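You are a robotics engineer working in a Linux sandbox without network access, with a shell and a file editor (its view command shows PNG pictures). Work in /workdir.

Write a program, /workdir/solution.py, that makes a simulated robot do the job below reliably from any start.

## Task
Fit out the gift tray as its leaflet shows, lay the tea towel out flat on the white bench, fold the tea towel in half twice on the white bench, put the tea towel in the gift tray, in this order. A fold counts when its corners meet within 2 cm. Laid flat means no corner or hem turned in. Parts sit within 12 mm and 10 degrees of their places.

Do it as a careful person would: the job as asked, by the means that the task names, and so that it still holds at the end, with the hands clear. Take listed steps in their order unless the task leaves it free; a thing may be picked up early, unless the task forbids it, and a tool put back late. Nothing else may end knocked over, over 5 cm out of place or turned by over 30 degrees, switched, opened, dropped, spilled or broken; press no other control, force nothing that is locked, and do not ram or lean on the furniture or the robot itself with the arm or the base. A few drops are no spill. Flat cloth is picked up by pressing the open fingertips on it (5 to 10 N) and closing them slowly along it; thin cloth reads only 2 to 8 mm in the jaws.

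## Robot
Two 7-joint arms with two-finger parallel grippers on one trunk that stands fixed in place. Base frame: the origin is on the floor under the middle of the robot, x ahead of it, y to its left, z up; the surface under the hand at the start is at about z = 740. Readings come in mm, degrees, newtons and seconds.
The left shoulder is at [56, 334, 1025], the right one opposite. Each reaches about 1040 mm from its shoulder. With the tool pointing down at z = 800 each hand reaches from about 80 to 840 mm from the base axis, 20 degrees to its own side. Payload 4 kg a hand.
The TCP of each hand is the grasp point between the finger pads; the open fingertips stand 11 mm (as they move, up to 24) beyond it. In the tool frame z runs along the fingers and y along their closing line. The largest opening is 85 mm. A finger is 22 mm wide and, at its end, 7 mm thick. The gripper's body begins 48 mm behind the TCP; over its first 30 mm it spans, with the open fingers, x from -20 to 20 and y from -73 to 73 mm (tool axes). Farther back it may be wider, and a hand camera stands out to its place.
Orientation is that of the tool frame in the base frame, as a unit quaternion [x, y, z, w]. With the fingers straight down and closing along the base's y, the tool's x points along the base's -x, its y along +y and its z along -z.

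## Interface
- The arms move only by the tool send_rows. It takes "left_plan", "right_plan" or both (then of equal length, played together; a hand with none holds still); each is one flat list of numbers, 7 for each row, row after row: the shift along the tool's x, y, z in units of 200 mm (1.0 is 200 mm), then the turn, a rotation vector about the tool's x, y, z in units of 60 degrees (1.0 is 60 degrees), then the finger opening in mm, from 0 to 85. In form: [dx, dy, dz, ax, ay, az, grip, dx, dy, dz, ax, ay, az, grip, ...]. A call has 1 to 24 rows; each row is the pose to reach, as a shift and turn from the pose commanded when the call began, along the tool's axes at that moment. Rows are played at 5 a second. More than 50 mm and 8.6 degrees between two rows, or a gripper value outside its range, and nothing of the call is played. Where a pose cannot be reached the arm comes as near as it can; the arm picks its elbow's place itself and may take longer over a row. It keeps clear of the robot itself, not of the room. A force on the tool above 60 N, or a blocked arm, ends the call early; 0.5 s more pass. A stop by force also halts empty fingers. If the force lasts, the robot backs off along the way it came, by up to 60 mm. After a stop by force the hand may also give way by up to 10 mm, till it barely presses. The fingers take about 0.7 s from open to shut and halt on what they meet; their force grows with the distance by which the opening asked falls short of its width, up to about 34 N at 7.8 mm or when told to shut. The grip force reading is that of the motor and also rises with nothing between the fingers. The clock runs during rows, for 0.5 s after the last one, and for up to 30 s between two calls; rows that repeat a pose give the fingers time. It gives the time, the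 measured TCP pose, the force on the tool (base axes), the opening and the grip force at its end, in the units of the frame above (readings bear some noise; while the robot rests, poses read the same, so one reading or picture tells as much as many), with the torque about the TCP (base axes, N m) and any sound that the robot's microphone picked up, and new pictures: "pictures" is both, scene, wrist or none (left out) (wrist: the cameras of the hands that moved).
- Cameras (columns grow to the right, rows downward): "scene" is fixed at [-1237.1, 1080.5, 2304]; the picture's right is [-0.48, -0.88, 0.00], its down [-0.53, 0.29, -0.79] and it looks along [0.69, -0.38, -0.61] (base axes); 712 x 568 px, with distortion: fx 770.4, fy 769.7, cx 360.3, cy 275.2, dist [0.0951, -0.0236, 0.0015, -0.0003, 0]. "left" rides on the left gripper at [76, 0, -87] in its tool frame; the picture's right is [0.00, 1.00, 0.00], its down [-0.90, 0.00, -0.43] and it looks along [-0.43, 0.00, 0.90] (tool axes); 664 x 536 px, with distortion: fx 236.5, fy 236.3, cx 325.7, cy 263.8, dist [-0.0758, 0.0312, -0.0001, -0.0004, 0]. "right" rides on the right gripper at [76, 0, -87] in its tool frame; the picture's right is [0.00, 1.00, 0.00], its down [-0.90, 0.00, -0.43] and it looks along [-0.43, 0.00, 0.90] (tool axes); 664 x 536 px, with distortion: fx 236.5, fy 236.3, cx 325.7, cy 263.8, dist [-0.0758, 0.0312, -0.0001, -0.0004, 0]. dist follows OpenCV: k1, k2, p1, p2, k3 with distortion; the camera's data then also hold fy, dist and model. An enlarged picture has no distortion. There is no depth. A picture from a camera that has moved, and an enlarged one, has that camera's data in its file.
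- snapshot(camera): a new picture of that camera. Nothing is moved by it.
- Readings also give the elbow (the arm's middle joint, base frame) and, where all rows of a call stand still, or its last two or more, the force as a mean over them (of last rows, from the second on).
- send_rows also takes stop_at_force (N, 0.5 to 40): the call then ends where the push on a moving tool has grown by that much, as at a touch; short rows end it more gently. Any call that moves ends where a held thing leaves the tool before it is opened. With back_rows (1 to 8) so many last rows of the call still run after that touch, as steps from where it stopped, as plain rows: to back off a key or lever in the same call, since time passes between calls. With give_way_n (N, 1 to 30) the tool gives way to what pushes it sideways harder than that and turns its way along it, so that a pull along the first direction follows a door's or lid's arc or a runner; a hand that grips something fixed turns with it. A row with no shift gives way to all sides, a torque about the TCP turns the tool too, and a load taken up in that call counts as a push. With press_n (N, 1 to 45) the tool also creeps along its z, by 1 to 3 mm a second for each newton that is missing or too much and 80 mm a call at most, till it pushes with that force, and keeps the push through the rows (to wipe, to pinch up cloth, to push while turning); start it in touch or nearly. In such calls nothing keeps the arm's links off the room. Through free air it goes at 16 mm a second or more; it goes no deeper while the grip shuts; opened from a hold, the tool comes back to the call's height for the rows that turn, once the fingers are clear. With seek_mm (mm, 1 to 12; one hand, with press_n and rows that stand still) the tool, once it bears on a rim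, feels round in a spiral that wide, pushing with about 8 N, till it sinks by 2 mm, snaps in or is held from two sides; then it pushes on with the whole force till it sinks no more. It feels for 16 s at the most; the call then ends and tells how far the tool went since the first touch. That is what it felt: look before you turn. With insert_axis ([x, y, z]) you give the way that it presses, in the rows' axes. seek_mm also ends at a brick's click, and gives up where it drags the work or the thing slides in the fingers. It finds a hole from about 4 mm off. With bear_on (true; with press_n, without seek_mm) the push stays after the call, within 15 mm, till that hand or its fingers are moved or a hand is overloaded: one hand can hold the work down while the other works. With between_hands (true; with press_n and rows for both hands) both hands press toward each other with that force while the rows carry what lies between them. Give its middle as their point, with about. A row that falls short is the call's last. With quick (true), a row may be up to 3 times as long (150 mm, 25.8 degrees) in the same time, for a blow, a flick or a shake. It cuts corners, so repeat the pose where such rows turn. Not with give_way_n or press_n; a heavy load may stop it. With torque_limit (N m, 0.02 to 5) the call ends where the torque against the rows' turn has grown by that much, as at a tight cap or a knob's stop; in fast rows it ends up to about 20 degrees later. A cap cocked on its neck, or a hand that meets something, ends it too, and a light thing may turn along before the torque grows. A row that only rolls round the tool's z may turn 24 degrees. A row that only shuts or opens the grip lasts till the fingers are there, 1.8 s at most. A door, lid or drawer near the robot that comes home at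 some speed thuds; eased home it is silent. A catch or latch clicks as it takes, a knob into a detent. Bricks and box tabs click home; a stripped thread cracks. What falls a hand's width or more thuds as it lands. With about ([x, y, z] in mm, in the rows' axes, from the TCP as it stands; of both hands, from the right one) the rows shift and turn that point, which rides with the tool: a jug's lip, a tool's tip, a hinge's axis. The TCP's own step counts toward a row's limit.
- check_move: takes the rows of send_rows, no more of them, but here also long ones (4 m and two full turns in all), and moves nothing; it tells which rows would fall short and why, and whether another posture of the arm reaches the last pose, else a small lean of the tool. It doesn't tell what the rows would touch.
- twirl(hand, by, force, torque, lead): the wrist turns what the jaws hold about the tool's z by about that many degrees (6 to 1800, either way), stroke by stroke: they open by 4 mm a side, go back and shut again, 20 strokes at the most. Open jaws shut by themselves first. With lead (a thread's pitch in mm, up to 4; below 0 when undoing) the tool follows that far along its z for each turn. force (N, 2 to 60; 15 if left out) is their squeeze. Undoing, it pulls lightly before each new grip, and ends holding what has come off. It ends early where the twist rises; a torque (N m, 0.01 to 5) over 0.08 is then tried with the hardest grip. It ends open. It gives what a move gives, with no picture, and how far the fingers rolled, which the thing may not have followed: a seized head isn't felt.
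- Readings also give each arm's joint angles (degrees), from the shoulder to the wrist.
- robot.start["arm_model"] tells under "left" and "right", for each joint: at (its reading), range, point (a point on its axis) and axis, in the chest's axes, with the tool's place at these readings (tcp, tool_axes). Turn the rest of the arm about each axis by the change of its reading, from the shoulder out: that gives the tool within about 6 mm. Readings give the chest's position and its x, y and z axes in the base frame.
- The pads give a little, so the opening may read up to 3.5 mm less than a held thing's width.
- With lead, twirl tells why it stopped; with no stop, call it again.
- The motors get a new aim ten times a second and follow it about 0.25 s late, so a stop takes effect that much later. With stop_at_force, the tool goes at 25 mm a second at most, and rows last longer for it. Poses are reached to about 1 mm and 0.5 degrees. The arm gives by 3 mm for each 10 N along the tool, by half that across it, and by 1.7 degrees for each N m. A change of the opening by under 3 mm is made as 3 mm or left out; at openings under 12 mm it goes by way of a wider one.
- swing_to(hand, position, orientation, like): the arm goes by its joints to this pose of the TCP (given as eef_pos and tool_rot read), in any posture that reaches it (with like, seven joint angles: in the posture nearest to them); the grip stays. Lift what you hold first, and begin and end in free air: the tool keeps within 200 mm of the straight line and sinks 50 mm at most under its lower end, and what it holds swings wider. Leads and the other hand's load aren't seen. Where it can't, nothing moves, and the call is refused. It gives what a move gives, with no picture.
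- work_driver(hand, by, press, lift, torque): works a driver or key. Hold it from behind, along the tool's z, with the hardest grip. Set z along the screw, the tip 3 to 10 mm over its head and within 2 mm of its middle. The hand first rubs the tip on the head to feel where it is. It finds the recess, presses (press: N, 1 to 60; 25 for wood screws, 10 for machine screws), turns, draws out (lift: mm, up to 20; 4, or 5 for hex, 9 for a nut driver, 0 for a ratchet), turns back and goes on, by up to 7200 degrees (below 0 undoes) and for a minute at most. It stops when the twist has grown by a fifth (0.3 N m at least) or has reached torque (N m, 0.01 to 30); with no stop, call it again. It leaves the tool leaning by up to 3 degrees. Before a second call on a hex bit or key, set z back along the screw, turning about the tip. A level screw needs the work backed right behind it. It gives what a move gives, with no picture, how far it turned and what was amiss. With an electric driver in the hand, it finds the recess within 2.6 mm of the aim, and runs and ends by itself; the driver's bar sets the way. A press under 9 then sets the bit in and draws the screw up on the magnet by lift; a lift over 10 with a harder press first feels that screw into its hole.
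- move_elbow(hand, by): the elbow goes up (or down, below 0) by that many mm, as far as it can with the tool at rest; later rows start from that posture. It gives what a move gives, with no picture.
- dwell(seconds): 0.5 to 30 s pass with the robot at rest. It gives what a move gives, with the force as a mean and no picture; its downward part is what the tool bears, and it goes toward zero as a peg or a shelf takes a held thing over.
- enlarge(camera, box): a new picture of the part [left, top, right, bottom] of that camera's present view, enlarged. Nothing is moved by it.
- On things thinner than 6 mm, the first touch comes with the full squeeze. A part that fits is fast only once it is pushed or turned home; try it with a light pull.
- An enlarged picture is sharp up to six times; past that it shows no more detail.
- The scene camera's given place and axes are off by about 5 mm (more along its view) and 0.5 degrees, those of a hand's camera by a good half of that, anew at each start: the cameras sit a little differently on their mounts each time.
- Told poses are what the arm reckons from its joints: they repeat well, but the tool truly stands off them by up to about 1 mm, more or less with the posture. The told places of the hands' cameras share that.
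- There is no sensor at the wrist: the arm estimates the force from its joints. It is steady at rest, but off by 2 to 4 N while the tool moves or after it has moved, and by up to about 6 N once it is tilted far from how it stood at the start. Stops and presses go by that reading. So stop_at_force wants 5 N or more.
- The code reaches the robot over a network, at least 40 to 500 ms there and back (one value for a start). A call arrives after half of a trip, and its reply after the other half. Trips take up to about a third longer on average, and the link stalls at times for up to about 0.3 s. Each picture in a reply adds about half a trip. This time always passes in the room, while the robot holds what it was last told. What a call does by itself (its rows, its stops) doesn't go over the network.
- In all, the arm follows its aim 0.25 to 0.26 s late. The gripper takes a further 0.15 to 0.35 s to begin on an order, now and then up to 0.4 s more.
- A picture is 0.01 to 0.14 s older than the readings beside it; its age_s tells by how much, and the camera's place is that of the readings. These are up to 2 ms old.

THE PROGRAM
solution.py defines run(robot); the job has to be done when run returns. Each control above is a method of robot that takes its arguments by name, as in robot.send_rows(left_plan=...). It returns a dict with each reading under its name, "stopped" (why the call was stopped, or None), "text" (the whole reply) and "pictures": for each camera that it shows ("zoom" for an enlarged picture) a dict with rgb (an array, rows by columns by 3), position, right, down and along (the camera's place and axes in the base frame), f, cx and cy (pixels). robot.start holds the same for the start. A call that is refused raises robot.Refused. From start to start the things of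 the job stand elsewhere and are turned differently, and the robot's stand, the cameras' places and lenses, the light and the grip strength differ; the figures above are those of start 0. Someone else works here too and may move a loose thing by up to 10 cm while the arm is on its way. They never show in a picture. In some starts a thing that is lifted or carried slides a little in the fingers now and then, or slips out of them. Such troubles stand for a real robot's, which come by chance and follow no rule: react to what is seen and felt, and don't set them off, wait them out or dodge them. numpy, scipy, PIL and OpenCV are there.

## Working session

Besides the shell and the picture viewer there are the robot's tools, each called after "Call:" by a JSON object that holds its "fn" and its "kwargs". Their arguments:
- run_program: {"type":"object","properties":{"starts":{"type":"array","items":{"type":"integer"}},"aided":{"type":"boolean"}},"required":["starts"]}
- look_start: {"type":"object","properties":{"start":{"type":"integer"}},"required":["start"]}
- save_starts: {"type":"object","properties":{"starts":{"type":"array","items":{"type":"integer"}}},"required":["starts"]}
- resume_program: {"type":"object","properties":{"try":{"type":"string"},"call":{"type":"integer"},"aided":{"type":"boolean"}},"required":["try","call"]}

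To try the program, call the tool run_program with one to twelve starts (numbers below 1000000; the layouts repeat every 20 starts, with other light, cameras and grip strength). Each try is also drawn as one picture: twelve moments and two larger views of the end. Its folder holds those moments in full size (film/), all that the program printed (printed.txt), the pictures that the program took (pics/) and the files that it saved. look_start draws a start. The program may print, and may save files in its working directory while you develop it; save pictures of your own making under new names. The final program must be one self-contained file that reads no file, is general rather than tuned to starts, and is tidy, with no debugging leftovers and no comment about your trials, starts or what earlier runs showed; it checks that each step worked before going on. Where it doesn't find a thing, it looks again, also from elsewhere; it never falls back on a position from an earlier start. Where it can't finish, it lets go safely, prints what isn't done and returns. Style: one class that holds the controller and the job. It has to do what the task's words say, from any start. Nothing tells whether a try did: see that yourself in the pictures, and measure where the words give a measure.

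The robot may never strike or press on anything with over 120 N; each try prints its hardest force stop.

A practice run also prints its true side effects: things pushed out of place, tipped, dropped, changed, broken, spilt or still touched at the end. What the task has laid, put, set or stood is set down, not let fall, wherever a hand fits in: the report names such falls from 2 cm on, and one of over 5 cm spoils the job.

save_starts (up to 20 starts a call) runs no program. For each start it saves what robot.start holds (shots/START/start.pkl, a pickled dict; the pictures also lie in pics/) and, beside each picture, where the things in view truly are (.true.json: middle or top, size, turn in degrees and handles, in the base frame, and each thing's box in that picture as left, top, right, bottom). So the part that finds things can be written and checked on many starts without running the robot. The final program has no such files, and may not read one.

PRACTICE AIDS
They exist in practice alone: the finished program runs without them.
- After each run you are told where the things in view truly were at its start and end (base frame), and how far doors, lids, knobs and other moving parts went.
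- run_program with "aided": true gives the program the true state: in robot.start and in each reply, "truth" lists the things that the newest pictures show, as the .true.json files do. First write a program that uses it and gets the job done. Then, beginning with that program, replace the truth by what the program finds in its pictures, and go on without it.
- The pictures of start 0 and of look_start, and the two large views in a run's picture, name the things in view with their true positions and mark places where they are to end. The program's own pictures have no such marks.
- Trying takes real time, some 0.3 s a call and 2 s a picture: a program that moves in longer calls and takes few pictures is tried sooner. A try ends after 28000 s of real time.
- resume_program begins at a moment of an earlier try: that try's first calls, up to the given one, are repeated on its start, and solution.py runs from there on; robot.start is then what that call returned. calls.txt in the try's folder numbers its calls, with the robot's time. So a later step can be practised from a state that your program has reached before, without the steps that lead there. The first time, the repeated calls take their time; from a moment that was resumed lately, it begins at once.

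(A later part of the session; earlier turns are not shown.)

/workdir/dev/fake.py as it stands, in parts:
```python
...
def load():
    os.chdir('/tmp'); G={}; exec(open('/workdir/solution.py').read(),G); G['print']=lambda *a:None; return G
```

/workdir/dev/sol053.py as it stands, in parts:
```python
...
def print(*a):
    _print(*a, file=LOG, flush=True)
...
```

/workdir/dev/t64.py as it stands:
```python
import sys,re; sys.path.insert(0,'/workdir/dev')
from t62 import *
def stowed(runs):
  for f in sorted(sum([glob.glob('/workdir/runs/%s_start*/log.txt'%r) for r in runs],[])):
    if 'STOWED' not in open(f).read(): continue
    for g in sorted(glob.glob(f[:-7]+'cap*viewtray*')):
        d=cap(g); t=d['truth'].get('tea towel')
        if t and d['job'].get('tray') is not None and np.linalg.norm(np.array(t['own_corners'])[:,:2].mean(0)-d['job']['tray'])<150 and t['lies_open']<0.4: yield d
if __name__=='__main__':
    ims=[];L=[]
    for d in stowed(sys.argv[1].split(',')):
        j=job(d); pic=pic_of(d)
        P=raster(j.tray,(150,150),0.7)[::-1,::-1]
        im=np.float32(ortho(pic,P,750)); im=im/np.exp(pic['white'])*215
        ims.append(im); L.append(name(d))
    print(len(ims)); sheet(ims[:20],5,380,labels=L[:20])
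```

```bash
cd /workdir; for k in 41 45 46 49 51 54 59 75 76; do echo "=== $k"; grep -E '^(FLAT|FOLD1|FOLD2|RELAID|STOWED|DONE|TIME)|TUGGED|tug z|probe|GRIP|lifted|hang w|!!|Traceback|Error|Stuck|TRIAL' runs/057_start$k/log.txt | cut -c1-200; done
```

```text
=== 41
#230 t477 !! the tea towel was lost on the way
FLAT t780 foot [ 20. 344.] 0.99
FOLD1 t820 [316.5 216. ] gap 4 true [3,-1] [15,-11]
#384 TRIAL seen 58 BOTH w3.6
FOLD2 #395 t866 worst 27 stack [[2,6],[-18,-3],[8,-7]] z [1,2,5,13] bottom [106,424] top 20 excess [4,6] lack [-6,14]
     probe corner 3.6(F0.8>3.8 l0) inside 4.4(F-0.2>5.7 l0) finger from [[9,6],[10,12],[-10,3],[17,-1]]
     tug z4.0 [-6,12]
  TUGGED #406 t883 worst 27 stack [[1,6],[-18,-4],[8,-7]] z [1,2,5,12] bottom [100,437] top 20 excess [3,5] lack [-6,13]
     tug z4.0 [-6,11]
  TUGGED #411 t892 worst 27 stack [[1,7],[-17,-5],[10,-6]] z [1,2,5,12] bottom [93,448] top 20 excess [2,6] lack [-7,13]
     tug z4.0 [-7,11]
  TUGGED #416 t901 worst 27 stack [[0,6],[-18,-7],[9,-5]] z [1,2,5,11] bottom [86,459] top 20 excess [2,6] lack [-7,14]
     probe corner 3.5(F0.6>5.1 l0) inside 4.4(F0.9>5.4 l0) finger from [[10,4],[10,11],[-8,-2],[19,-1]]
#426 GRIP 26 z 1.7 1.8 w 10.4 8.0 [[0,7],[-18,-5],[9,-5]]
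#427 t926 !! the tea towel was lost on the way
#532 t1178 !! the tea towel was lost on the way
TIME UP
=== 45
FLAT t522 foot [ 14.  403.4] 0.99
FOLD1 t564 [316.5 217.5] gap 6 true [-5,6] [-7,-2]
#252 TRIAL seen 50 BOTH w4.5
FOLD2 #262 t611 worst 18 stack [[1,6],[-4,10],[1,-7]] z [1,5,4,8] bottom [111,423] top 19 excess [3,7] lack [-2,15]
     probe corner 3.8(F1.4>5.3 l0) inside 4.7(F1.4>5.8 l0) finger from [[13,9],[14,15],[9,19],[14,3]]
     tug z6.0 [-2,13]
  TUGGED #273 t631 worst 16 stack [[1,7],[-4,10],[2,-5]] z [1,4,4,8] bottom [107,435] top 18 excess [2,5] lack [-1,14]
     tug z7.5 [-1,12]
  TUGGED #278 t641 worst 15 stack [[1,6],[-4,9],[1,-5]] z [1,4,4,8] bottom [107,436] top 18 excess [2,6] lack [0,13]
     tug z7.5 [0,11]
  TUGGED #283 t651 worst 15 stack [[1,6],[-4,9],[1,-5]] z [1,4,4,8] bottom [107,436] top 18 excess [2,5] lack [0,13]
     probe corner 4.5(F0.3>6.0 l0) inside 4.2(F0.5>5.2 l0) finger from [[15,7],[15,14],[11,17],[16,3]]
#293 GRIP 26 z 2.0 2.0 w 6.5 4.0 [[1,6],[-4,10],[3,-8]]
      lifted w 4.8 3.5
      hang w 4.8 3.5 [[3,8,2],[2,15,3],[9,21,28]]
RELAID #301 t698 worst 23 stack [[4,2],[2,3],[9,-19]] z [1,3,4,6] bottom [104,424] top 22 excess [3,5] lack [-7,20]
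     tug z6.0 [-7,18]
  TUGGED #306 t709 worst 21 stack [[3,2],[2,3],[10,-17]] z [1,3,4,6] bottom [95,441] top 21 excess [2,5] lack [-6,19]
     tug z4.0 [-6,17]
  TUGGED #311 t719 worst 21 stack [[3,2],[1,3],[12,-15]] z [1,3,4,6] bottom [86,458] top 21 excess [2,4] lack [-6,18]
     tug z4.0 [-6,16]
  TUGGED #316 t729 worst 20 stack [[3,3],[1,4],[13,-13]] z [1,3,4,6] bottom [75,472] top 21 excess [2,5] lack [-7,17]
     probe corner 3.9(F1.8>4.3 l0) inside 4.8(F1.2>5.5 l0) finger from [[6,12],[9,15],[7,15],[19,-1]]
#328 GRIP 22 z 5.3 2.1 w 6.8 6.5 [[3,2],[1,3],[13,-15]]
      lifted w 2.5 4.0
STOWED #335 t777 worst 38 stack [[2,3],[2,3],[20,-31]] z [5,6,8,6] bottom [86,61] top 27 excess [8,11] lack [-14,31]
     probe corner 1.8(F1.3>3.1 l0) inside 5.0(F0.6>6.2 l0) finger from [[-8,18],[-6,21],[-6,21],[12,-13]]
     tug z7.5 [-14,29]
  TUGGED REFUSED [[2,-1],[3,0],[13,-9]] z [5,6,9,21] [80,70]
#346 t799 !! the tea towel doesn't lie flat in the gift tray
#448 t1026 !! the hands don't get down to the bench
FLAT t1121 foot [ 15.  401.5] 1.0
FOLD1 t1164 [315. 216.] gap 6 true [6,4] [6,4]
#503 TRIAL seen 42 BOTH w4.5
FOLD2 #513 t1209 worst 15 stack [[9,9],[-5,14],[-3,12]] z [1,1,5,9] bottom [112,418] top 19 excess [9,4] lack [-1,2]
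     probe corner 3.8(F0.4>6.3 l0) inside 4.7(F1.8>6.5 l0) finger from [[9,4],[18,13],[4,18],[6,16]]
#523 GRIP 26 z 3.1 1.7 w 8.0 7.2 [[9,10],[-5,15],[-2,13]]
      lifted w 6.5 2.5
      hang w 6.5 2.5 [[10,8,-3],[0,16,-1],[0,28,6]]
RELAID #532 t1257 worst 16 stack [[8,13],[-3,16],[-2,14]] z [1,1,4,9] bottom [107,410] top 16 excess [7,5] lack [-1,2]
     probe corner 4.6(F1.8>6.0 l0) inside 4.8(F1.8>4.5 l0) finger from [[10,3],[18,15],[7,18],[7,16]]
#544 GRIP 22 z 3.1 2.0 w 8.5 2.8 [[8,12],[-3,15],[-2,13]]
      lifted w 6.8 2.5
STOWED #551 t1306 worst 15 stack [[5,7],[-7,9],[-7,9]] z [5,5,10,16] bottom [105,42] top 21 excess [10,1] lack [-1,2]
     probe corner 4.2(F0.6>5.5 l0) inside 4.9(F0.8>5.6 l0) finger from [[11,7],[17,14],[4,16],[5,16]]
DONE
=== 46
FLAT t670 foot [-28.  441.2] 0.99
FOLD1 t710 [315. 216.] gap 3 true [-3,10] [-3,6]
#306 TRIAL seen 61 ONE w4.1
FOLD2 #316 t753 worst 15 stack [[6,14],[6,17],[4,8]] z [1,1,2,6] bottom [97,421] top 20 excess [0,4] lack [-1,6]
     probe corner 6.2(F3.0>3.3 l0) inside 5.6(F3.3>2.4 l0) finger from [[11,1],[17,15],[17,19],[15,9]]
#328 GRIP 26 z 6.6 2.0 w 6.5 7.3 [[5,15],[6,18],[4,8]]
#329 t784 !! the tea towel was lost on the way
TIME UP
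=== 49
FLAT t996 foot [ 14.  345.4] 0.97
FOLD1 t1061 [311.8 216.4] gap 6 true [3,-3] [-16,17]
#474 TRIAL seen 276 ONE w4.1
FOLD2 #484 t1101 worst 26 stack [[-1,23],[4,23],[-6,6]] z [1,1,2,19] bottom [92,410] top 19 excess [2,6] lack [-1,8]
     probe corner 2.6(F-0.6>5.8 l0) inside 4.2(F-1.3>4.7 l0) finger from [[13,-8],[12,15],[17,15],[9,1]]
#494 GRIP 22 z 1.8 2.0 w 2.2 6.3 [[-1,23],[5,23],[-2,8]]
      lifted w 2.2 4.4
      hang w 2.2 4.1 [[-30,4,-18],[-16,25,-20],[0,32,13]]
RELAID #502 t1145 worst 79 stack [[-59,53],[-40,54],[-5,-2]] z [1,1,1,11] bottom [79,422] top 20 excess [5,41] lack [-29,44]
#502 t1145 !! worn
#574 t1279 !! opposite corners of the tea towel weren't found
TIME UP
=== 51
FLAT t428 foot [ -5.  429.5] 0.99
FOLD1 t466 [314.4 215.4] gap 4 true [4,6] [2,10]
#229 TRIAL seen 55 BOTH w4.4
FOLD2 #239 t506 worst 22 stack [[3,14],[-8,20],[5,5]] z [1,1,3,13] bottom [113,418] top 27 excess [7,9] lack [-6,13]
     tug z6.0 [-6,11]
  TUGGED #244 t515 worst 22 stack [[2,14],[-9,18],[6,4]] z [1,1,3,12] bottom [107,430] top 26 excess [6,8] lack [-5,13]
     tug z7.5 [-5,11]
  TUGGED #249 t523 worst 19 stack [[2,14],[-9,18],[4,6]] z [1,1,3,12] bottom [107,430] top 26 excess [5,7] lack [-5,11]
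     tug z7.5 [-5,9]
  TUGGED #254 t531 worst 18 stack [[1,15],[-10,19],[2,9]] z [1,1,3,12] bottom [106,431] top 26 excess [5,5] lack [-3,10]
     probe corner 4.4(F1.2>4.7 l0) inside 4.7(F-0.2>6.4 l0) finger from [[16,-3],[17,12],[7,16],[18,6]]
#264 GRIP 26 z 2.1 1.7 w 6.7 6.3 [[2,14],[-9,18],[3,8]]
#265 t555 !! the tea towel was lost on the way
#395 t804 !! opposite corners of the tea towel weren't found
FLAT t1077 foot [ -5.  429.5] 0.99
FOLD1 t1115 [319.3 216.5] gap 6 true [-5,8] [-7,6]
#540 TRIAL seen 47 BOTH w4.8
FOLD2 #550 t1150 worst 18 stack [[4,10],[-1,12],[3,-5]] z [1,1,2,7] bottom [109,422] top 14 excess [2,7] lack [-1,12]
     tug z7.5 [-1,10]
  TUGGED #555 t1159 worst 13 stack [[4,10],[-1,12],[2,-1]] z [1,1,2,6] bottom [109,423] top 14 excess [3,8] lack [0,9]
     tug z4.0 [0,7]
  TUGGED #560 t1167 worst 13 stack [[3,11],[-2,12],[2,0]] z [1,1,2,6] bottom [109,429] top 14 excess [3,8] lack [0,9]
     tug z6.0 [0,7]
  TUGGED #565 t1175 worst 13 stack [[3,10],[-2,11],[2,-1]] z [1,1,2,6] bottom [107,437] top 14 excess [3,8] lack [1,10]
     probe corner 5.1(F1.8>5.2 l0) inside 4.2(F0.9>5.6 l0) finger from [[15,6],[17,16],[13,17],[17,5]]
#575 GRIP 26 z 1.9 1.9 w 0.7 6.7 [[3,11],[-1,12],[4,-9]]
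#576 t1200 !! the tea towel was lost on the way
TIME UP
=== 54
FLAT t465 foot [  8.  394.8] 0.99
FOLD1 t510 [316.5 216. ] gap 7 true [4,4] [16,-11]
#217 TRIAL seen 49 BOTH w4.1
FOLD2 #228 t553 worst 25 stack [[-4,25],[-22,13],[-4,20]] z [1,1,3,3] bottom [118,408] top 17 excess [2,6] lack [0,6]
     probe corner 3.9(F-0.2>6.6 l0) inside 4.3(F-0.4>4.4 l0) finger from [[20,-12],[16,13],[-1,1],[16,8]]
#240 GRIP 26 z 1.7 2.0 w 8.2 8.2 [[-5,25],[-22,12],[-3,18]]
      lifted w 2.0 4.1
STOWED REFUSED [[-8,18],[-23,7],[5,2]] z [5,15,9,9] [97,50]
#248 t604 !! the tea towel doesn't lie flat in the gift tray
FLAT t864 foot [  8.  394.8] 0.99
FOLD1 t909 [319.5 216. ] gap 4 true [11,0] [21,-7]
#374 TRIAL seen 50 BOTH w4.1
FOLD2 #385 t954 worst 26 stack [[-4,26],[-17,15],[0,18]] z [1,1,2,9] bottom [114,407] top 20 excess [3,8] lack [-5,8]
     probe corner 4.1(F-0.4>6.9 l0) inside 4.5(F-0.3>4.5 l0) finger from [[17,-11],[13,15],[-1,3],[16,7]]
     tug z4.0 [-5,6]
  TUGGED #396 t974 worst 27 stack [[-5,27],[-18,14],[-2,18]] z [1,1,3,7] bottom [111,412] top 19 excess [1,8] lack [-4,9]
     tug z4.0 [-4,7]
  TUGGED #401 t983 worst 27 stack [[-5,27],[-18,13],[-2,18]] z [1,1,3,7] bottom [107,418] top 19 excess [1,9] lack [-3,9]
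     tug z7.5 [-3,7]
  TUGGED #406 t993 worst 27 stack [[-6,27],[-19,13],[-4,21]] z [1,1,2,7] bottom [108,418] top 18 excess [1,8] lack [-1,7]
     probe corner 4.2(F0.3>5.6 l0) inside 4.4(F0.2>6.4 l0) finger from [[22,-13],[16,13],[3,-1],[19,7]]
#416 GRIP 26 z 2.1 2.1 w 6.8 4.8 [[-6,26],[-18,12],[0,18]]
      lifted w 2.4 4.8
      hang w 2.4 4.4 [[-4,-7,-16],[-16,1,-8],[11,25,6]]
RELAID #424 t1039 worst 39 stack [[-12,28],[-21,28],[9,3]] z [1,1,2,1] bottom [93,424] top 29 excess [7,23] lack [-16,25]
     tug z7.5 [-16,23]
  TUGGED #429 t1049 worst 29 stack [[-13,27],[-22,27],[-1,15]] z [1,1,2,5] bottom [91,427] top 30 excess [4,13] lack [-9,14]
     tug z4.0 [-9,12]
  TUGGED #434 t1059 worst 29 stack [[-13,27],[-21,27],[-1,16]] z [1,1,1,5] bottom [81,438] top 30 excess [4,13] lack [-7,15]
     tug z7.5 [-7,13]
  TUGGED #439 t1069 worst 30 stack [[-14,27],[-22,27],[-3,17]] z [1,1,1,5] bottom [80,440] top 30 excess [4,13] lack [-8,14]
     probe corner 2.7(F-1.6>5.5 l0) inside 4.7(F-0.3>6.4 l0) finger from [[24,-15],[10,12],[5,13],[21,1]]
#451 GRIP 26 z 1.9 1.9 w 7.1 7.5 [[-14,26],[-19,27],[0,12]]
#452 t1101 !! the tea towel was lost on the way
TIME UP
=== 59
FLAT t585 foot [ -1.  399.9] 1.0
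FOLD1 t656 [313.5 217.5] gap 4 true [7,10] [0,7]
#283 TRIAL seen 47 BOTH w6.5
FOLD2 #293 t700 worst 15 stack [[6,12],[5,13],[-7,4]] z [1,2,5,6] bottom [105,421] top 29 excess [1,6] lack [-3,8]
     probe corner 4.3(F-2.2>4.8 l0) inside 4.3(F-2.1>6.4 l0) finger from [[14,-1],[21,11],[19,12],[7,3]]
#305 GRIP 22 z 2.2 2.0 w 0.0 7.7 [[7,12],[6,13],[-4,4]]
#307 t733 !! the tea towel was lost on the way
FLAT t1158 foot [ -1.  399.9] 0.98
FOLD1 t1223 [315.2 215.1] gap 6 true [15,20] [6,10]
#512 TRIAL seen 40 BOTH w4.1
FOLD2 #522 t1264 worst 29 stack [[16,25],[14,26],[11,20]] z [2,1,6,18] bottom [96,407] top 20 excess [3,5] lack [0,5]
     probe corner 4.3(F-1.2>5.6 l0) inside 4.3(F0.0>6.4 l0) finger from [[1,-10],[17,15],[15,16],[13,10]]
#532 GRIP 22 z 2.1 2.1 w 6.7 5.5 [[16,25],[14,27],[12,21]]
      lifted w 2.4 3.6
      hang w 2.4 3.6 [[4,-2,-29],[1,18,-27],[11,30,-3]]
RELAID #540 t1311 worst 45 stack [[3,45],[0,46],[20,16]] z [2,1,4,15] bottom [76,410] top 23 excess [6,22] lack [-14,27]
     tug z7.5 [-14,25]
  TUGGED #545 t1322 worst 45 stack [[-3,45],[-6,46],[18,20]] z [2,1,3,14] bottom [65,428] top 23 excess [6,22] lack [-13,25]
     tug z4.0 [-13,23]
  TUGGED #550 t1332 worst 45 stack [[-7,45],[-11,46],[15,22]] z [2,1,4,15] bottom [50,447] top 23 excess [4,21] lack [-15,25]
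     tug z6.0 [-15,23]
  TUGGED #555 t1342 worst 44 stack [[-13,43],[-17,44],[12,24]] z [2,1,4,16] bottom [31,464] top 24 excess [4,20] lack [-14,24]
     probe corner 2.7(F-0.9>5.3 l0) inside 4.8(F-2.4>6.1 l0) finger from [[14,-30],[1,12],[-3,13],[26,-7]]
#567 GRIP 22 z 2.3 2.2 w 2.4 6.0 [[-14,43],[-15,42],[20,20]]
      lifted w 2.4 5.5
STOWED REFUSED [[-135,79],[-148,61],[19,2]] z [13,62,70,23] [83,36]
#574 t1391 !! the tea towel doesn't lie flat in the gift tray
TIME UP
=== 75
#213 t437 !! the tea towel isn't on the bench
#222 t448 !! the tea towel isn't on the bench
#231 t459 !! the tea towel isn't on the bench
#240 t470 !! the tea towel isn't on the bench
#249 t481 !! the tea towel isn't on the bench
#258 t493 !! the tea towel isn't on the bench
#267 t506 !! the tea towel isn't on the bench
#276 t517 !! the tea towel isn't on the bench
#285 t529 !! the tea towel isn't on the bench
#294 t540 !! the tea towel isn't on the bench
#303 t551 !! the tea towel isn't on the bench
#312 t563 !! the tea towel isn't on the bench
#321 t574 !! the tea towel isn't on the bench
#330 t585 !! the tea towel isn't on the bench
#339 t596 !! the tea towel isn't on the bench
=== 76
FLAT t482 foot [  2.  324.2] 1.0
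#223 t482 !! the tea towel lies out of reach
FLAT t493 foot [  2.  324.2] 1.0
#230 t493 !! the tea towel lies out of reach
FLAT t504 foot [  2.  324.2] 1.0
#237 t504 !! the tea towel lies out of reach
FLAT t515 foot [  2.  324.2] 1.0
#244 t515 !! the tea towel lies out of reach
FLAT t526 foot [  2.  324.2] 1.0
#251 t526 !! the tea towel lies out of reach
FLAT t536 foot [  2.  324.2] 1.0
#258 t536 !! the tea towel lies out of reach
FLAT t547 foot [  2.  324.2] 1.0
#265 t547 !! the tea towel lies out of reach
FLAT t558 foot [  2.  324.2] 1.0
#272 t558 !! the tea towel lies out of reach
FLAT t569 foot [  2.  324.2] 1.0
#279 t569 !! the tea towel lies out of reach
FLAT t581 foot [  2.  324.2] 1.0
#286 t581 !! the tea towel lies out of reach
FLAT t592 foot [  2.  324.2] 1.0
#293 t592 !! the tea towel lies out of reach
FLAT t603 foot [  2.  324.2] 1.0
#300 t603 !! the tea towel lies out of reach
FLAT t614 foot [  2.  324.2] 1.0
#307 t614 !! the tea towel lies out of reach
FLAT t626 foot [  2.  324.2] 1.0
#314 t626 !! the tea towel lies out of reach
FLAT t637 foot [  2.  324.2] 1.0
#321 t637 !! the tea towel lies out of reach
```

```bash
cd /workdir/dev; ls -t *.py | head -70 | tr '\n' ' '; echo; grep -n "S[0-9]\+" f*.py g*.py | cut -c1-260 | head -40
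```

```text
t66.py g6.py t65.py t64.py t63.py t62.py g5.py fake.py t61.py fbase.py t60.py t59.py t58.py t57.py sol053.py t56.py t55.py t54.py t53.py g4.py e_x5.py ed1.py t52.py g3.py t51.py lk.py t37.py t50.py t49.py t48.py t47.py t46.py t45.py var.py g2.py g1.py st.py state.py t44.py t43.py t42.py t41.py t40.py t39.py t38.py f7.py t36.py t35.py t34.py t33.py t32.py t31.py t30.py f6.py t24.py t23.py t22.py t21.py sim.py f4.py t20.py t19.py t18.py t17.py t16.py sol043.py lk0.py dbg.py f5.py t15.py 
```

```bash
cd /workdir; python3 - <<'E'
import pickle,glob
f=sorted(glob.glob('runs/057_start45/cap*.pkl'))[-1]
d=pickle.load(open(f,'rb')); print(d['truth']['tea towel'])
E
ls runs/057_start45 | grep -v '^cap' ; tail -5 runs/057_start45/printed.txt
```

```text
{'name': 'tea towel', 'centre': [481.0, -106.0, 748.0], 'corners': [[362.0, -37.0, 756.0], [379.0, -186.0, 755.0], [585.0, -184.0, 758.0], [591.0, -31.0, 745.0]], 'top_z': 761.0, 'own_corners': [[591.0, -31.0, 745.0], [586.0, -38.0, 745.0], [579.0, -29.0, 756.0], [579.0, -29.0, 750.0]], 'lies_open': 0.26}
calls.txt
film
film.png
log.txt
pics
printed.txt
solution.py
```

```bash
cd /workdir/dev; grep -n -A32 "def scoop\|def grip_it\|def lift_packet\|def take_packet" g5.py | cut -c1-230 | head -70; echo ....; grep -n "def " g2.py g3.py g4.py f6.py f7.py sim.py | cut -c1-110 | tr '\n' ';' | cut -c1-3000
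```

```text
38:    def grip_it(self, cloth):
39-        self.v = ((26, 1, 7, 8), (40, 1, 7, 8), (34, 0, 7, 8), (30, 1, 18, 8), (30, 1, 7, 16))[self.rng.integers(5)]; self.brush = int(self.rng.integers(3) == 0)
40-        self.grip_fold(cloth, *self.v); self.snap('shut', 'left')
41-        print('#%d GRIP' % self.robot.calls, self.v, 'z %.1f %.1f' % tuple(self.z.values()), 'w %.1f %.1f' % (self.width('left'), self.width('right')), self.stack(), 'moved', ints(self.tc()[self.layers[0], :2] - self.was))
42-        self.lift_fold()
43-    def cycle(self):
44-        hems, marks = self.spread(); corners = np.array([ends(hem) for hem in hems]); c = self.tc()
45-        k = [[np.argmin(np.linalg.norm(c[:, :2] + self.spot(0, 0)[:2] - p, axis=1)) for p in row] for row in corners]   # [far, near][left, right]
46-        one = self.one = [(k[0][1], k[0][0]), (k[1][1], k[1][0])]; two = self.two = [(k[1][0], k[0][0]), (k[1][1], k[0][1])]
47-        print('FLAT t%d foot' % self.robot.t, self.foot * (100, 1), self.true('tea towel')['lies_open'], 'middle err', ints([corners[i].mean(0) - self.spot(0, 0)[:2] - c[k[i], :2].mean(0) for i in (0, 1)]))
48-        self.fold_once(corners, marks)
49-        cloth = self.folded((313, 216))[0]
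50-        print('FOLD1 t%d' % self.robot.t, ints(oblong(cloth)[1]), 'true', self.offs(one))
51-        if self.worst(one) > 48: raise Stuck('fold 1 bad')
52-        self.layers = [k[0][0], k[0][1], k[1][1], k[1][0]]
53-        self.pinch_doubled(cloth)
54-        self.fold_again(); cloth, stripes, _ = self.folded((216, 156)); self.report('FOLD2', cloth, stripes)
55-        x = np.clip(self.depth(200) - 190, 135, 200)
56-        for n in range(1 if self.full else 9):
57-            self.was = self.tc()[self.layers[0], :2]; self.grip_it(cloth); hang = 156 - self.v[0]
58-            self.carry_line([(x, 330, 0, hang + 50, 15), (x, 410, 0, hang + 32, 15)]); self.settle(); self.snap('hang', 'left')
59-            print('      hang w %.1f %.1f' % (self.width('left'), self.width('right')), self.stack(3), 'length %d' % (self.over('left')[2] - self.tc()[self.layers[0], 2]))
60-            self.carry_line([(x, 295, 0, hang - 10, 15), (x, 193, 0, 50, 3), (x, 150, 0, 11, 0)]); self.leave_fold(self.brush)
61-            cloth, stripes, _ = self.folded((216, 156)); self.report('RELAID brush%d' % self.brush, cloth, stripes)
62-            if self.worst(one + two) > 55: raise Stuck('worn')
63-        if not self.full: return
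64-        self.view_tray(); self.was = self.tc()[self.layers[0], :2]; self.grip_it(cloth)
65-        self.stow(self.v[0]); self.leave_fold(self.brush); self.park('right'); self.view_tray()
66-        print('STOWED brush%d t%d' % (self.brush, self.robot.t), 'worst %d' % self.worst(one + two), 'stack', self.stack(), ints(self.tc()[self.layers] + self.spot(0, 0) - vec(self.tray, 744)), self.true('tea towel')['top_z'])
67-        if time.time() - T0 > LIMIT - 600: raise SystemExit
68-        self.fetch()
69-def run(robot):
70-    j = X(robot); j.rng = np.random.default_rng(int(j.at['left'][0] * 10))
....
g2.py:3:    def folded(self, size):;g2.py:9:    def snap(self, tag, *hands):;g2.py:11:    def close(self, hands, force=9, n=7):;g2.py:13:    def edge_pinch(self, side, turn):;g2.py:15:        def at(o, z=BENCH + 4): return (*pose(vec(inner + o / 2 * out, z), 180 + turn, 0, -5 - 7 * (1;g2.py:19:    def trial(self, place, opening, force, lean, n):;g2.py:25:    def pinch_doubled(self, sides, turn):;g2.py:46:def run(robot):;g3.py:3:    def folded(self, size):;g3.py:7:    def snap(self, tag, *hands):;g3.py:9:    def offs(self, order):;g3.py:11:    def cycle(self):;g3.py:36:def run(robot):;g4.py:3:    def folded(self, size):;g4.py:7:    def snap(self, tag, *hands):;g4.py:9:    def offs(self, order, n=2):;g4.py:11:    def worst(self, order):;g4.py:13:    def settle(self):;g4.py:17:    def drawn_in(self, hem, turn):;g4.py:22:    def manners(self):;g4.py:27:    def report(self, tag, cloth, stripes):;g4.py:29:    def cycle(self):;g4.py:51:def run(robot):;f6.py:3:def pairs(c): return [int(np.linalg.norm(c[i] - c[j])) for i, j in ((0, 1), (3, 2), (0, 3), (1, 2), (0;f6.py:4:def ints(a): return str(np.array(a).astype(int).tolist()).replace(' ', '');f6.py:6:def level(hand, at, back=0.0, lean=-80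, way=66):;f6.py:11:    def note(self, e): print('#%d !! %s' % (self.robot.calls, e));f6.py:12:    def tc(self): return np.array(self.true('tea towel')['own_corners']) - self.spot(0, 0);f6.py:13:    def holding(self, hand): return self.grip[hand] < 6 and self.width(hand) > 0.8;f6.py:14:    def park(self, hand):;f6.py:16:    def look(self, hand='left', leaflet=False):;f6.py:20:    def pinch(self, poses):;f6.py:27:    def peek(self, tag, centre, size=330):;f6.py:34:    def wait(self, s): self.read(self.robot.dwell(seconds=s));f6.py:35:    def shake(self, hands, kind):;f6.py:38:    def joints(self, h): return h[0] + ints(self.reply[h + '_joint angles']);f6.py:39:    def grab(self, hand, kind):;f6.py:60:    def abreast(self, x, y, z, span):;f6.py:62:    def unheap(self, cloth, stripes):;f6.py:96:    def fail(self, why): raise Stuck(why);f6.py:97:    def corner_pose(self, hand, corner, kind):;f6.py:103:    def lay(self, way, kind):;f6.py:130:    def cycle(self):;f6.py:143:def run(robot):;f7.py:2:def pairs(c): return [int(np.linalg.norm(c[i] - c[j])) for i, j in ((0, 1), (3, 2), (0, 3), (1, 2), (0;f7.py:3:def ints(a): return str(np.array(a).astype(int).tolist()).replace(' ', '');f7.py:6:    def note(self, e):;f7.py:9:    def tc(self): return np.array(self.true('tea towel')['own_corners']) - self.spot(0, 0);f7.py:10:    def joints(self, h): return h[0] + ints(self.reply[h + '_joint angles']);f7.py:11:    def look(self, hand='left', leaflet=False):;f7.py:15:    def pinch(self, poses):;f7.py:19:    def swing(self, hand, at, axes, like=None):;f7.py:23:    def lowest_point(self, holder):;f7.py:31:    def take_lowest(self, holder, height):;f7.py:34:    def stripe_at(self, hand):;f7.py:36:    def stretch(self, b):;f7.py:38:    def lay_by_hem(self, way, keeper=None):;f7.py:40:    def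 
```

```bash
cd /workdir/dev; sed -n 1,12p t58.py | cut -c1-200; ls ../runs/057_start46 | grep shut; ls ../runs/057_start51 | grep shut; ls ../runs/057_start45 | grep shut; ls ../runs/057_start54 | grep shut
```

```text
import sys
from caps import *
D=[d for p in sys.argv[1].split(',') for d in caps(p)]
sheet([d['pic']['rgb'] for d in D][:16],4,400,labels=[name(d)+' #%d'%d['call'] for d in D][:16])
cap052_shut.pkl
cap047_shut.pkl
cap098_shut.pkl
cap058_shut.pkl
cap064_shut.pkl
cap089_shut.pkl
cap092_shut.pkl
cap044_shut.pkl
cap066_shut.pkl
cap072_shut.pkl
```

```bash
cd /workdir/dev; python3 t58.py '057_start45/cap*shut*,057_start46/cap*shut*,057_start51/cap*shut*,057_start54/cap*shut*,057_start41/cap*shut*'; head -30 sim.py | cut -c1-200
```

```text
"""Dry run: ideal robot that just follows rows, to catch exceptions and unreachable poses."""
import sys,pickle,numpy as np
from caps import *
src=open('/workdir/solution.py').read(); G={}; exec(src[:src.index('import pickle, time, sys')],G)
J=G['GiftJob']
class R:
    Refused=Exception
    start=pickle.load(open('/workdir/shots/0/start.pkl','rb'))
class D(J):
    worst=[]; variant=1
    def play(s,paths,**o):
        for h,p in paths.items():
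            for a in p:
                v=G['strain'](h,a[0],a[1],704); tw=G['twist'](h,a[0],a[1])
                if v>12 or abs(tw)>150: s.worst.append((sys._getframe(3).f_code.co_name+'/'+sys._getframe(2).f_code.co_name,h[0],int(v),int(tw),a[0].astype(int).tolist()))
            s.at[h],s.axes[h],s.grip[h]=p[-1]; s.reply[h+'_grip_width']=max(p[-1][2],2)
        s.reply['right_elbow']=[0,0,2000]
        return True
    def swing(s,h,at,axes): s.at[h],s.axes[h]=at,axes
    def picture(s,h,box=None): return None
    def look(s,hand='left',leaflet=False):
        if hand=='left': s.park('right')
        s.view(s.spot(235,225-70*(hand=='right'))[:2],1180-40*(hand=='right'),180,None,hand); return s.q.pop(0)
    def pinch(s,poses):
        s.worst.append(('pinch%d'%len(s.worst),'',0,' '.join('%s y%d l%d'%(h[0],(bearing(q[1][:,1])-90)%360,np.degrees(np.arccos(min(1,-q[1][2,2])))) if q else h[0]+' NONE' for h,q in poses.items())))
def rect(j,c,size,a=0):
    g=raster((0,0),np.array(size)/2,2).reshape(-1,2); return j.spot(*c)[:2]+g[:,:1]*heading(a)+g[:,1:]*heading(a+90)
def flat(j,c,a=0,l=433): return rect(j,c,(313,l),a),[rect(j,np.array(c)+k*138.5*heading(a),(6,l),a) for k in (-1,1)]
for tx,ty,depth in ((380,-130,340),(380,20,370),(430,-130,318),(430,-30,340),(480,-80,400),(480,20,345)):
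    j=D(R()); j.worst=[]; j.tray=vec(tx,ty); j.edge,j.side,j.board,j.foot=tx-199,ty+135,470,vec(0,depth); j.reply['right_elbow']=[0,0,2000]
```

View /workdir/v/m.png

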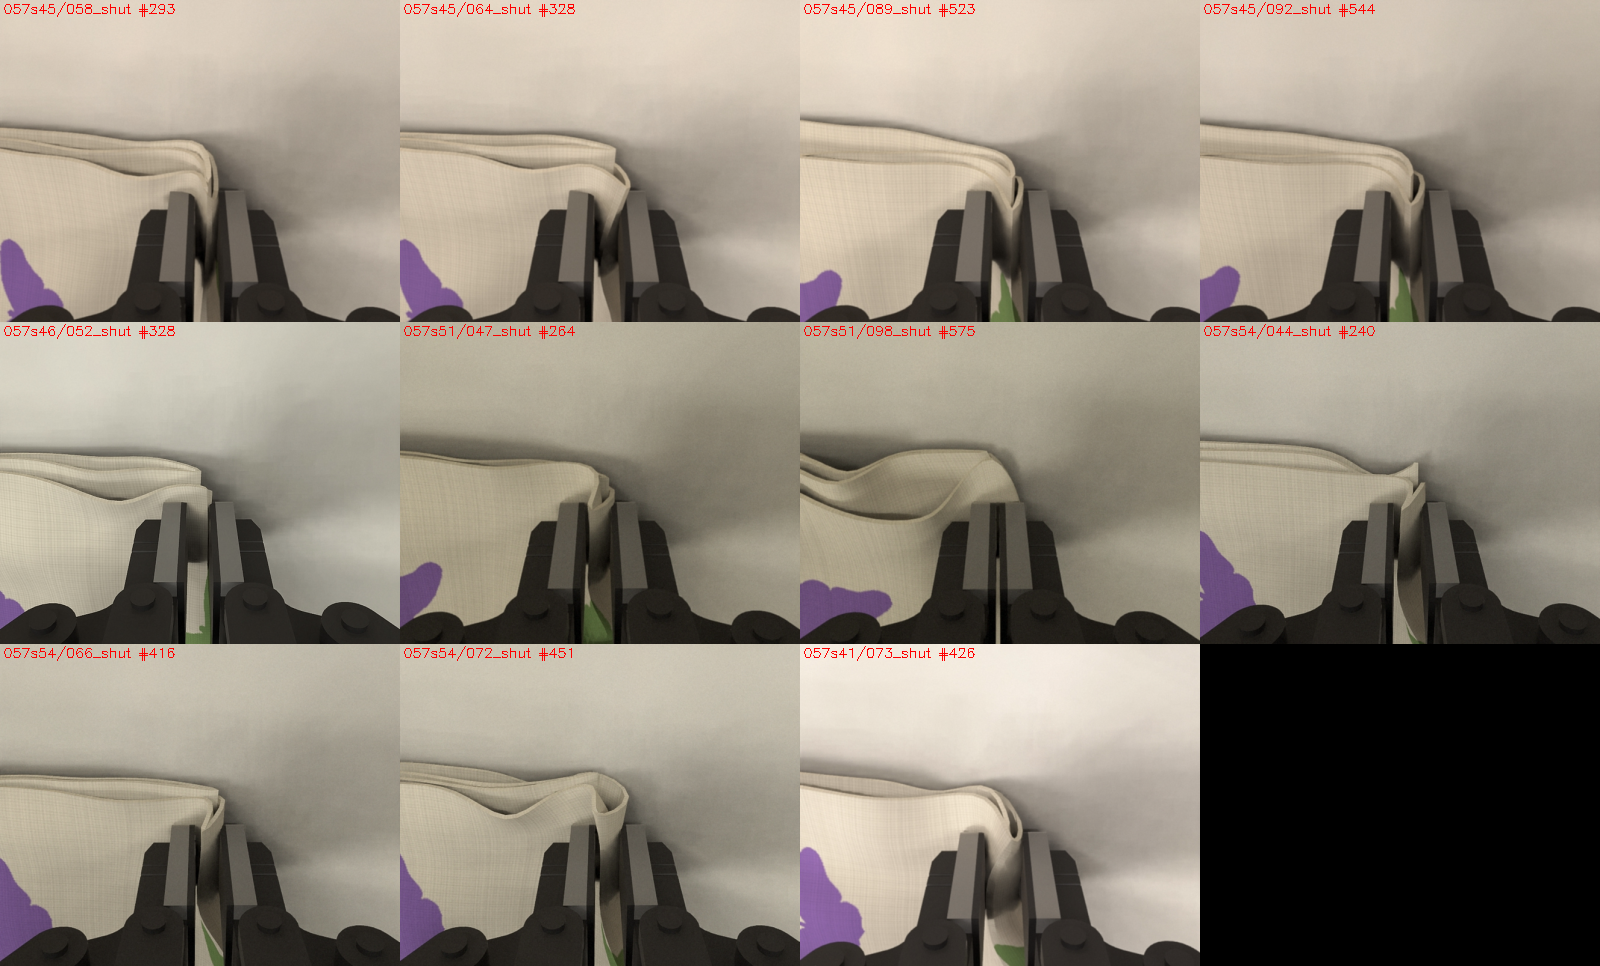

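```bash
cd /workdir; for k in 41 49 54 59; do echo "=== $k"; grep -B1 -A8 '^FLAT' runs/057_start$k/log.txt | grep -v '^ *\[' | grep -E 'look|FLAT|FOLD1|pinch|stretch|STROKE' | cut -c1-190 | head -14; done
```

```text
=== 41
#364 t780 lookl [310,437] a-1 ['424/4', '432/5'] n[-1,-1] m15 | 0.99 [[33,478,7],[35,55,11],[336,43,1],[346,467,2]] [423,424,313,301,530,516]
FLAT t780 foot [ 20. 344.] 0.99
#368   pinch l [323,253] y179 l0 z-1 w3.6>2.9 r [43,258] y179 l0 z-1 w4.0>2.9
      stretch 279 -> 288
#379 t820 lookl [316,216] a0 ['211/217', '207/221']  m8 | 0.52 [[14,322,8],[29,311,1],[329,320,3],[326,321,6]] [19,4,312,300,315,297]
FOLD1 t820 [316.5 216. ] gap 4 true [3,-1] [15,-11]
#383   pinch r [171,121] y269 l0 z-1 w4.0>2.9 l [169,306] y269 l17 z2 w7.2>3.6
#395 t866 lookl [219,166] a-0 ['218/210']  m3 | 0.27 [[312,280,13],[286,284,5],[306,293,2],[304,287,1]] [27,6,16,22,18,18]
=== 49
#447 t996 lookl [305,432] a-2 ['426/2', '427/4'] n[4,2] m15 | 0.97 [[354,459,5],[337,36,1],[28,38,5],[51,467,15]] [423,429,303,309,532,517]
FLAT t996 foot [ 14.  345.4] 0.97
      STROKE bring_in_reach l[328,204]+[0,-84] r[75,211]+[0,-84]
#454 t1018 lookl [308,377] a-2 ['371/57', '383/45'] n[-1,4] m12 | 0.87 [[358,378,3],[337,5,1],[29,0,6],[54,387,14]] [373,387,304,308,501,475]
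#458   pinch l [329,163] y176 l6 z-1 w3.0>3.0 r [56,178] y176 l0 z-1 w7.0>2.2
      stretch 274 -> 283
#469 t1061 lookl [312,216] a1 ['210/218']  m7 | 0.51 [[310,325,8],[313,322,10],[3,325,1],[19,308,15]] [4,27,291,310,307,294]
FOLD1 t1061 [311.8 216.4] gap 6 true [3,-3] [-16,17]
#473   pinch r [167,121] y271 l0 z-1 w7.0>3.7 l [162,303] y271 l18 z2 w4.1>4.1
=== 54
#196 t465 lookl [312,430] a-2 ['427/2', '429/2'] n[-1,-1] m15 | 0.99 [[41,461,1],[27,30,6],[340,16,3],[355,445,1]] [431,429,314,313,536,528]
FLAT t465 foot [  8.  394.8] 0.99
#200   pinch l [329,230] y178 l0 z-1 w2.7>2.7 r [55,246] y177 l0 z-1 w2.7>2.7
      stretch 273 -> 282
#212 t510 lookl [316,216] a0 ['213/215', '208/220']  m8 | 0.52 [[15,322,1],[31,311,1],[332,322,2],[328,318,4]] [19,6,313,301,317,297]
FOLD1 t510 [316.5 216. ] gap 7 true [4,4] [16,-11]
#216   pinch r [174,117] y269 l0 z-1 w3.7>3.7 l [171,303] y269 l18 z3 w4.1>4.1
#228 t553 lookl [217,166] a2 ['217/211']  m3 | 0.26 [[313,292,3],[295,285,3],[313,297,1],[317,272,1]] [19,25,20,21,5,25]
#353 t864 lookl [310,432] a-1 ['429/2', '432/4'] n[1,1] m15 | 0.99 [[24,484,1],[31,58,11],[332,41,1],[336,472,4]] [426,431,312,301,539,514]
FLAT t864 foot [  8.  394.8] 0.99
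#357   pinch l [317,256] y179 l0 z-1 w3.1>2.7 r [43,267] y179 l0 z-1 w3.1>2.7
      stretch 273 -> 282
#369 t909 lookl [320,216] a0 ['210/218', '213/215']  m8 | 0.53 [[6,322,7],[27,315,1],[328,325,6],[317,325,5]] [22,11,311,301,322,290]
FOLD1 t909 [319.5 216. ] gap 4 true [11,0] [21,-7]
=== 59
#256 t585 lookl [312,437] a-1 ['430/1', '427/4'] n[2,-2] m15 | 1.0 [[20,464,1],[23,30,1],[337,31,2],[328,464,1]] [434,433,308,314,536,530]
FLAT t585 foot [ -1.  399.9] 1.0
      STROKE bring_in_reach l[316,202]+[0,-34] r[75,202]+[0,-34]
#264 t613 lookl [314,420] a0 ['414/14', '423/5'] n[4,-4] m15 | 0.99 [[23,434,1],[26,4,1],[341,13,1],[332,431,1]] [430,418,309,315,527,525]
#268   pinch l [317,216] y180 l0 z-1 w2.9>2.9 r [43,218] y180 l1 z-1 w2.9>2.4
      stretch 273 -> 274
#278 t656 lookl [314,217] a0 ['214/214', '211/217']  m7 | 0.5 [[12,323,4],[12,330,2],[328,330,1],[321,320,5]] [7,12,309,316,316,309]
FOLD1 t656 [313.5 217.5] gap 4 true [7,10] [0,7]
#282   pinch r [170,123] y269 l0 z-1 w3.1>3.1 l [169,308] y270 l17 z2 w7.9>6.5
#485 t1158 lookl [309,431] a4 ['425/5', '424/4'] n[-1,2] m15 | 0.98 [[358,46,1],[317,455,1],[16,453,10],[45,23,3]] [411,431,313,301,531,510]
FLAT t1158 foot [ -1.  399.9] 0.98
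      STROKE bring_in_reach l[326,211]+[0,-24] r[75,195]+[0,-24]
#492 t1179 lookl [310,427] a4 ['424/12', '425/3'] n[2,3] m15 | 0.98 [[359,28,1],[320,439,1],[18,433,10],[49,2,3]] [412,432,311,302,529,514]
#496   pinch l [328,235] y184 l0 z-1 w3.1>2.9 r [50,218] y184 l0 z-1 w2.4>2.4
```

```bash
cd /workdir/dev; cat t48.py | cut -c1-220; cat t65.py | cut -c1-220 | head -30
```

```text
import sys
from caps import *
ims=[];lab=[]
for spec in sys.argv[1].split(','):
    run,calls=spec.split(':'); calls=[int(c) for c in calls.split('+')]
    for d in caps(run+'/cap*look*'):
        if d['call'] not in calls: continue
        q=pic_of(d); j=d['job']; c=np.array(d['truth']['tea towel']['own_corners'])
        for k,p in enumerate(c):
            P=raster(p[:2],60,0.5); im=ortho(q,P,743).copy()
            u=project(q,p); V=project(q,lift(P,743.)); i=np.unravel_index(np.argmin(np.linalg.norm(V-u,axis=-1)),P.shape[:2])
            cv2.circle(im,(int(i[1]),int(i[0])),4,(255,0,0),1)
            ims.append(im[::-1,::-1]); lab.append(name(d).split('/')[0][3:]+' #%d c%d z%d'%(d['call'],k,p[2]-740))
sheet(ims,8,220,labels=lab)
import sys,re; sys.path.insert(0,'/workdir/dev')
from t64 import *
def truth(d):
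    c=np.array(d['truth']['tea towel']['own_corners']); return [int(np.linalg.norm(c[i]-c[k])) for i,k in ((0,1),(3,2),(0,3),(1,2))],c
def meas(cloth,stripes):
    try: corner,way,lack=quarter(cloth,stripes)
    except Stuck: return 'no stripe'
    ex=oblong(cloth)[1]-FOLDED
    al,ac=(cloth-corner)@heading(way),(cloth-corner)@heading(way+90)
    return 'lack %s excess %s miss %d topw %d'%(lack.round(),ex.round(),np.hypot(max(abs(lack[0]),ex[0]),lack[1]),-np.percentile(ac[(al>-45)&(al<-8)],0.5))
for d in stowed(sys.argv[1].split(',')):
    j=job(d); pic=pic_of(d); local=raster((0,-32),(130,98),1.5)
    cloth,stripes,_=towel_in(pic,j.tray+local@(heading(j.skew),heading(j.skew+90)),True,750,0.145)
    print(name(d),truth(d)[0],j.divider_shows(pic),meas(cloth,stripes),[int(extent(s)) for s in stripes])
for r in sys.argv[1].split(','):
  for f in sorted(glob.glob('/workdir/runs/%s_start*/log.txt'%r)):
    if 'FOLD2' not in open(f).read(): continue
    for g in sorted(glob.glob(f[:-7]+'cap*look*')):
        d=pickle.load(open(g,'rb')); t,c=truth(d)
        if max(t)>45 or d['truth']['tea towel']['lies_open']<0.22 or d['truth']['tea towel']['lies_open']>0.33: continue
        d=cap(g); j=job(d); pic=pic_of(d); places=raster(j.spot(210,300)[:2],(210,297),1.5)
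        cloth,stripes,_=towel_in(pic,places,places[...,0]<j.edge+j.depth(places[...,1]-j.side)+4); cloth=cloth[cloth[:,1]>j.side+24]
        print(name(d),t,meas(cloth,stripes))
```

```bash
cd /workdir/dev; python3 t48.py 057_start41:364+379,057_start49:447+469,057_start54:212+353,057_start59:485+507
```

```text
(no output)
```

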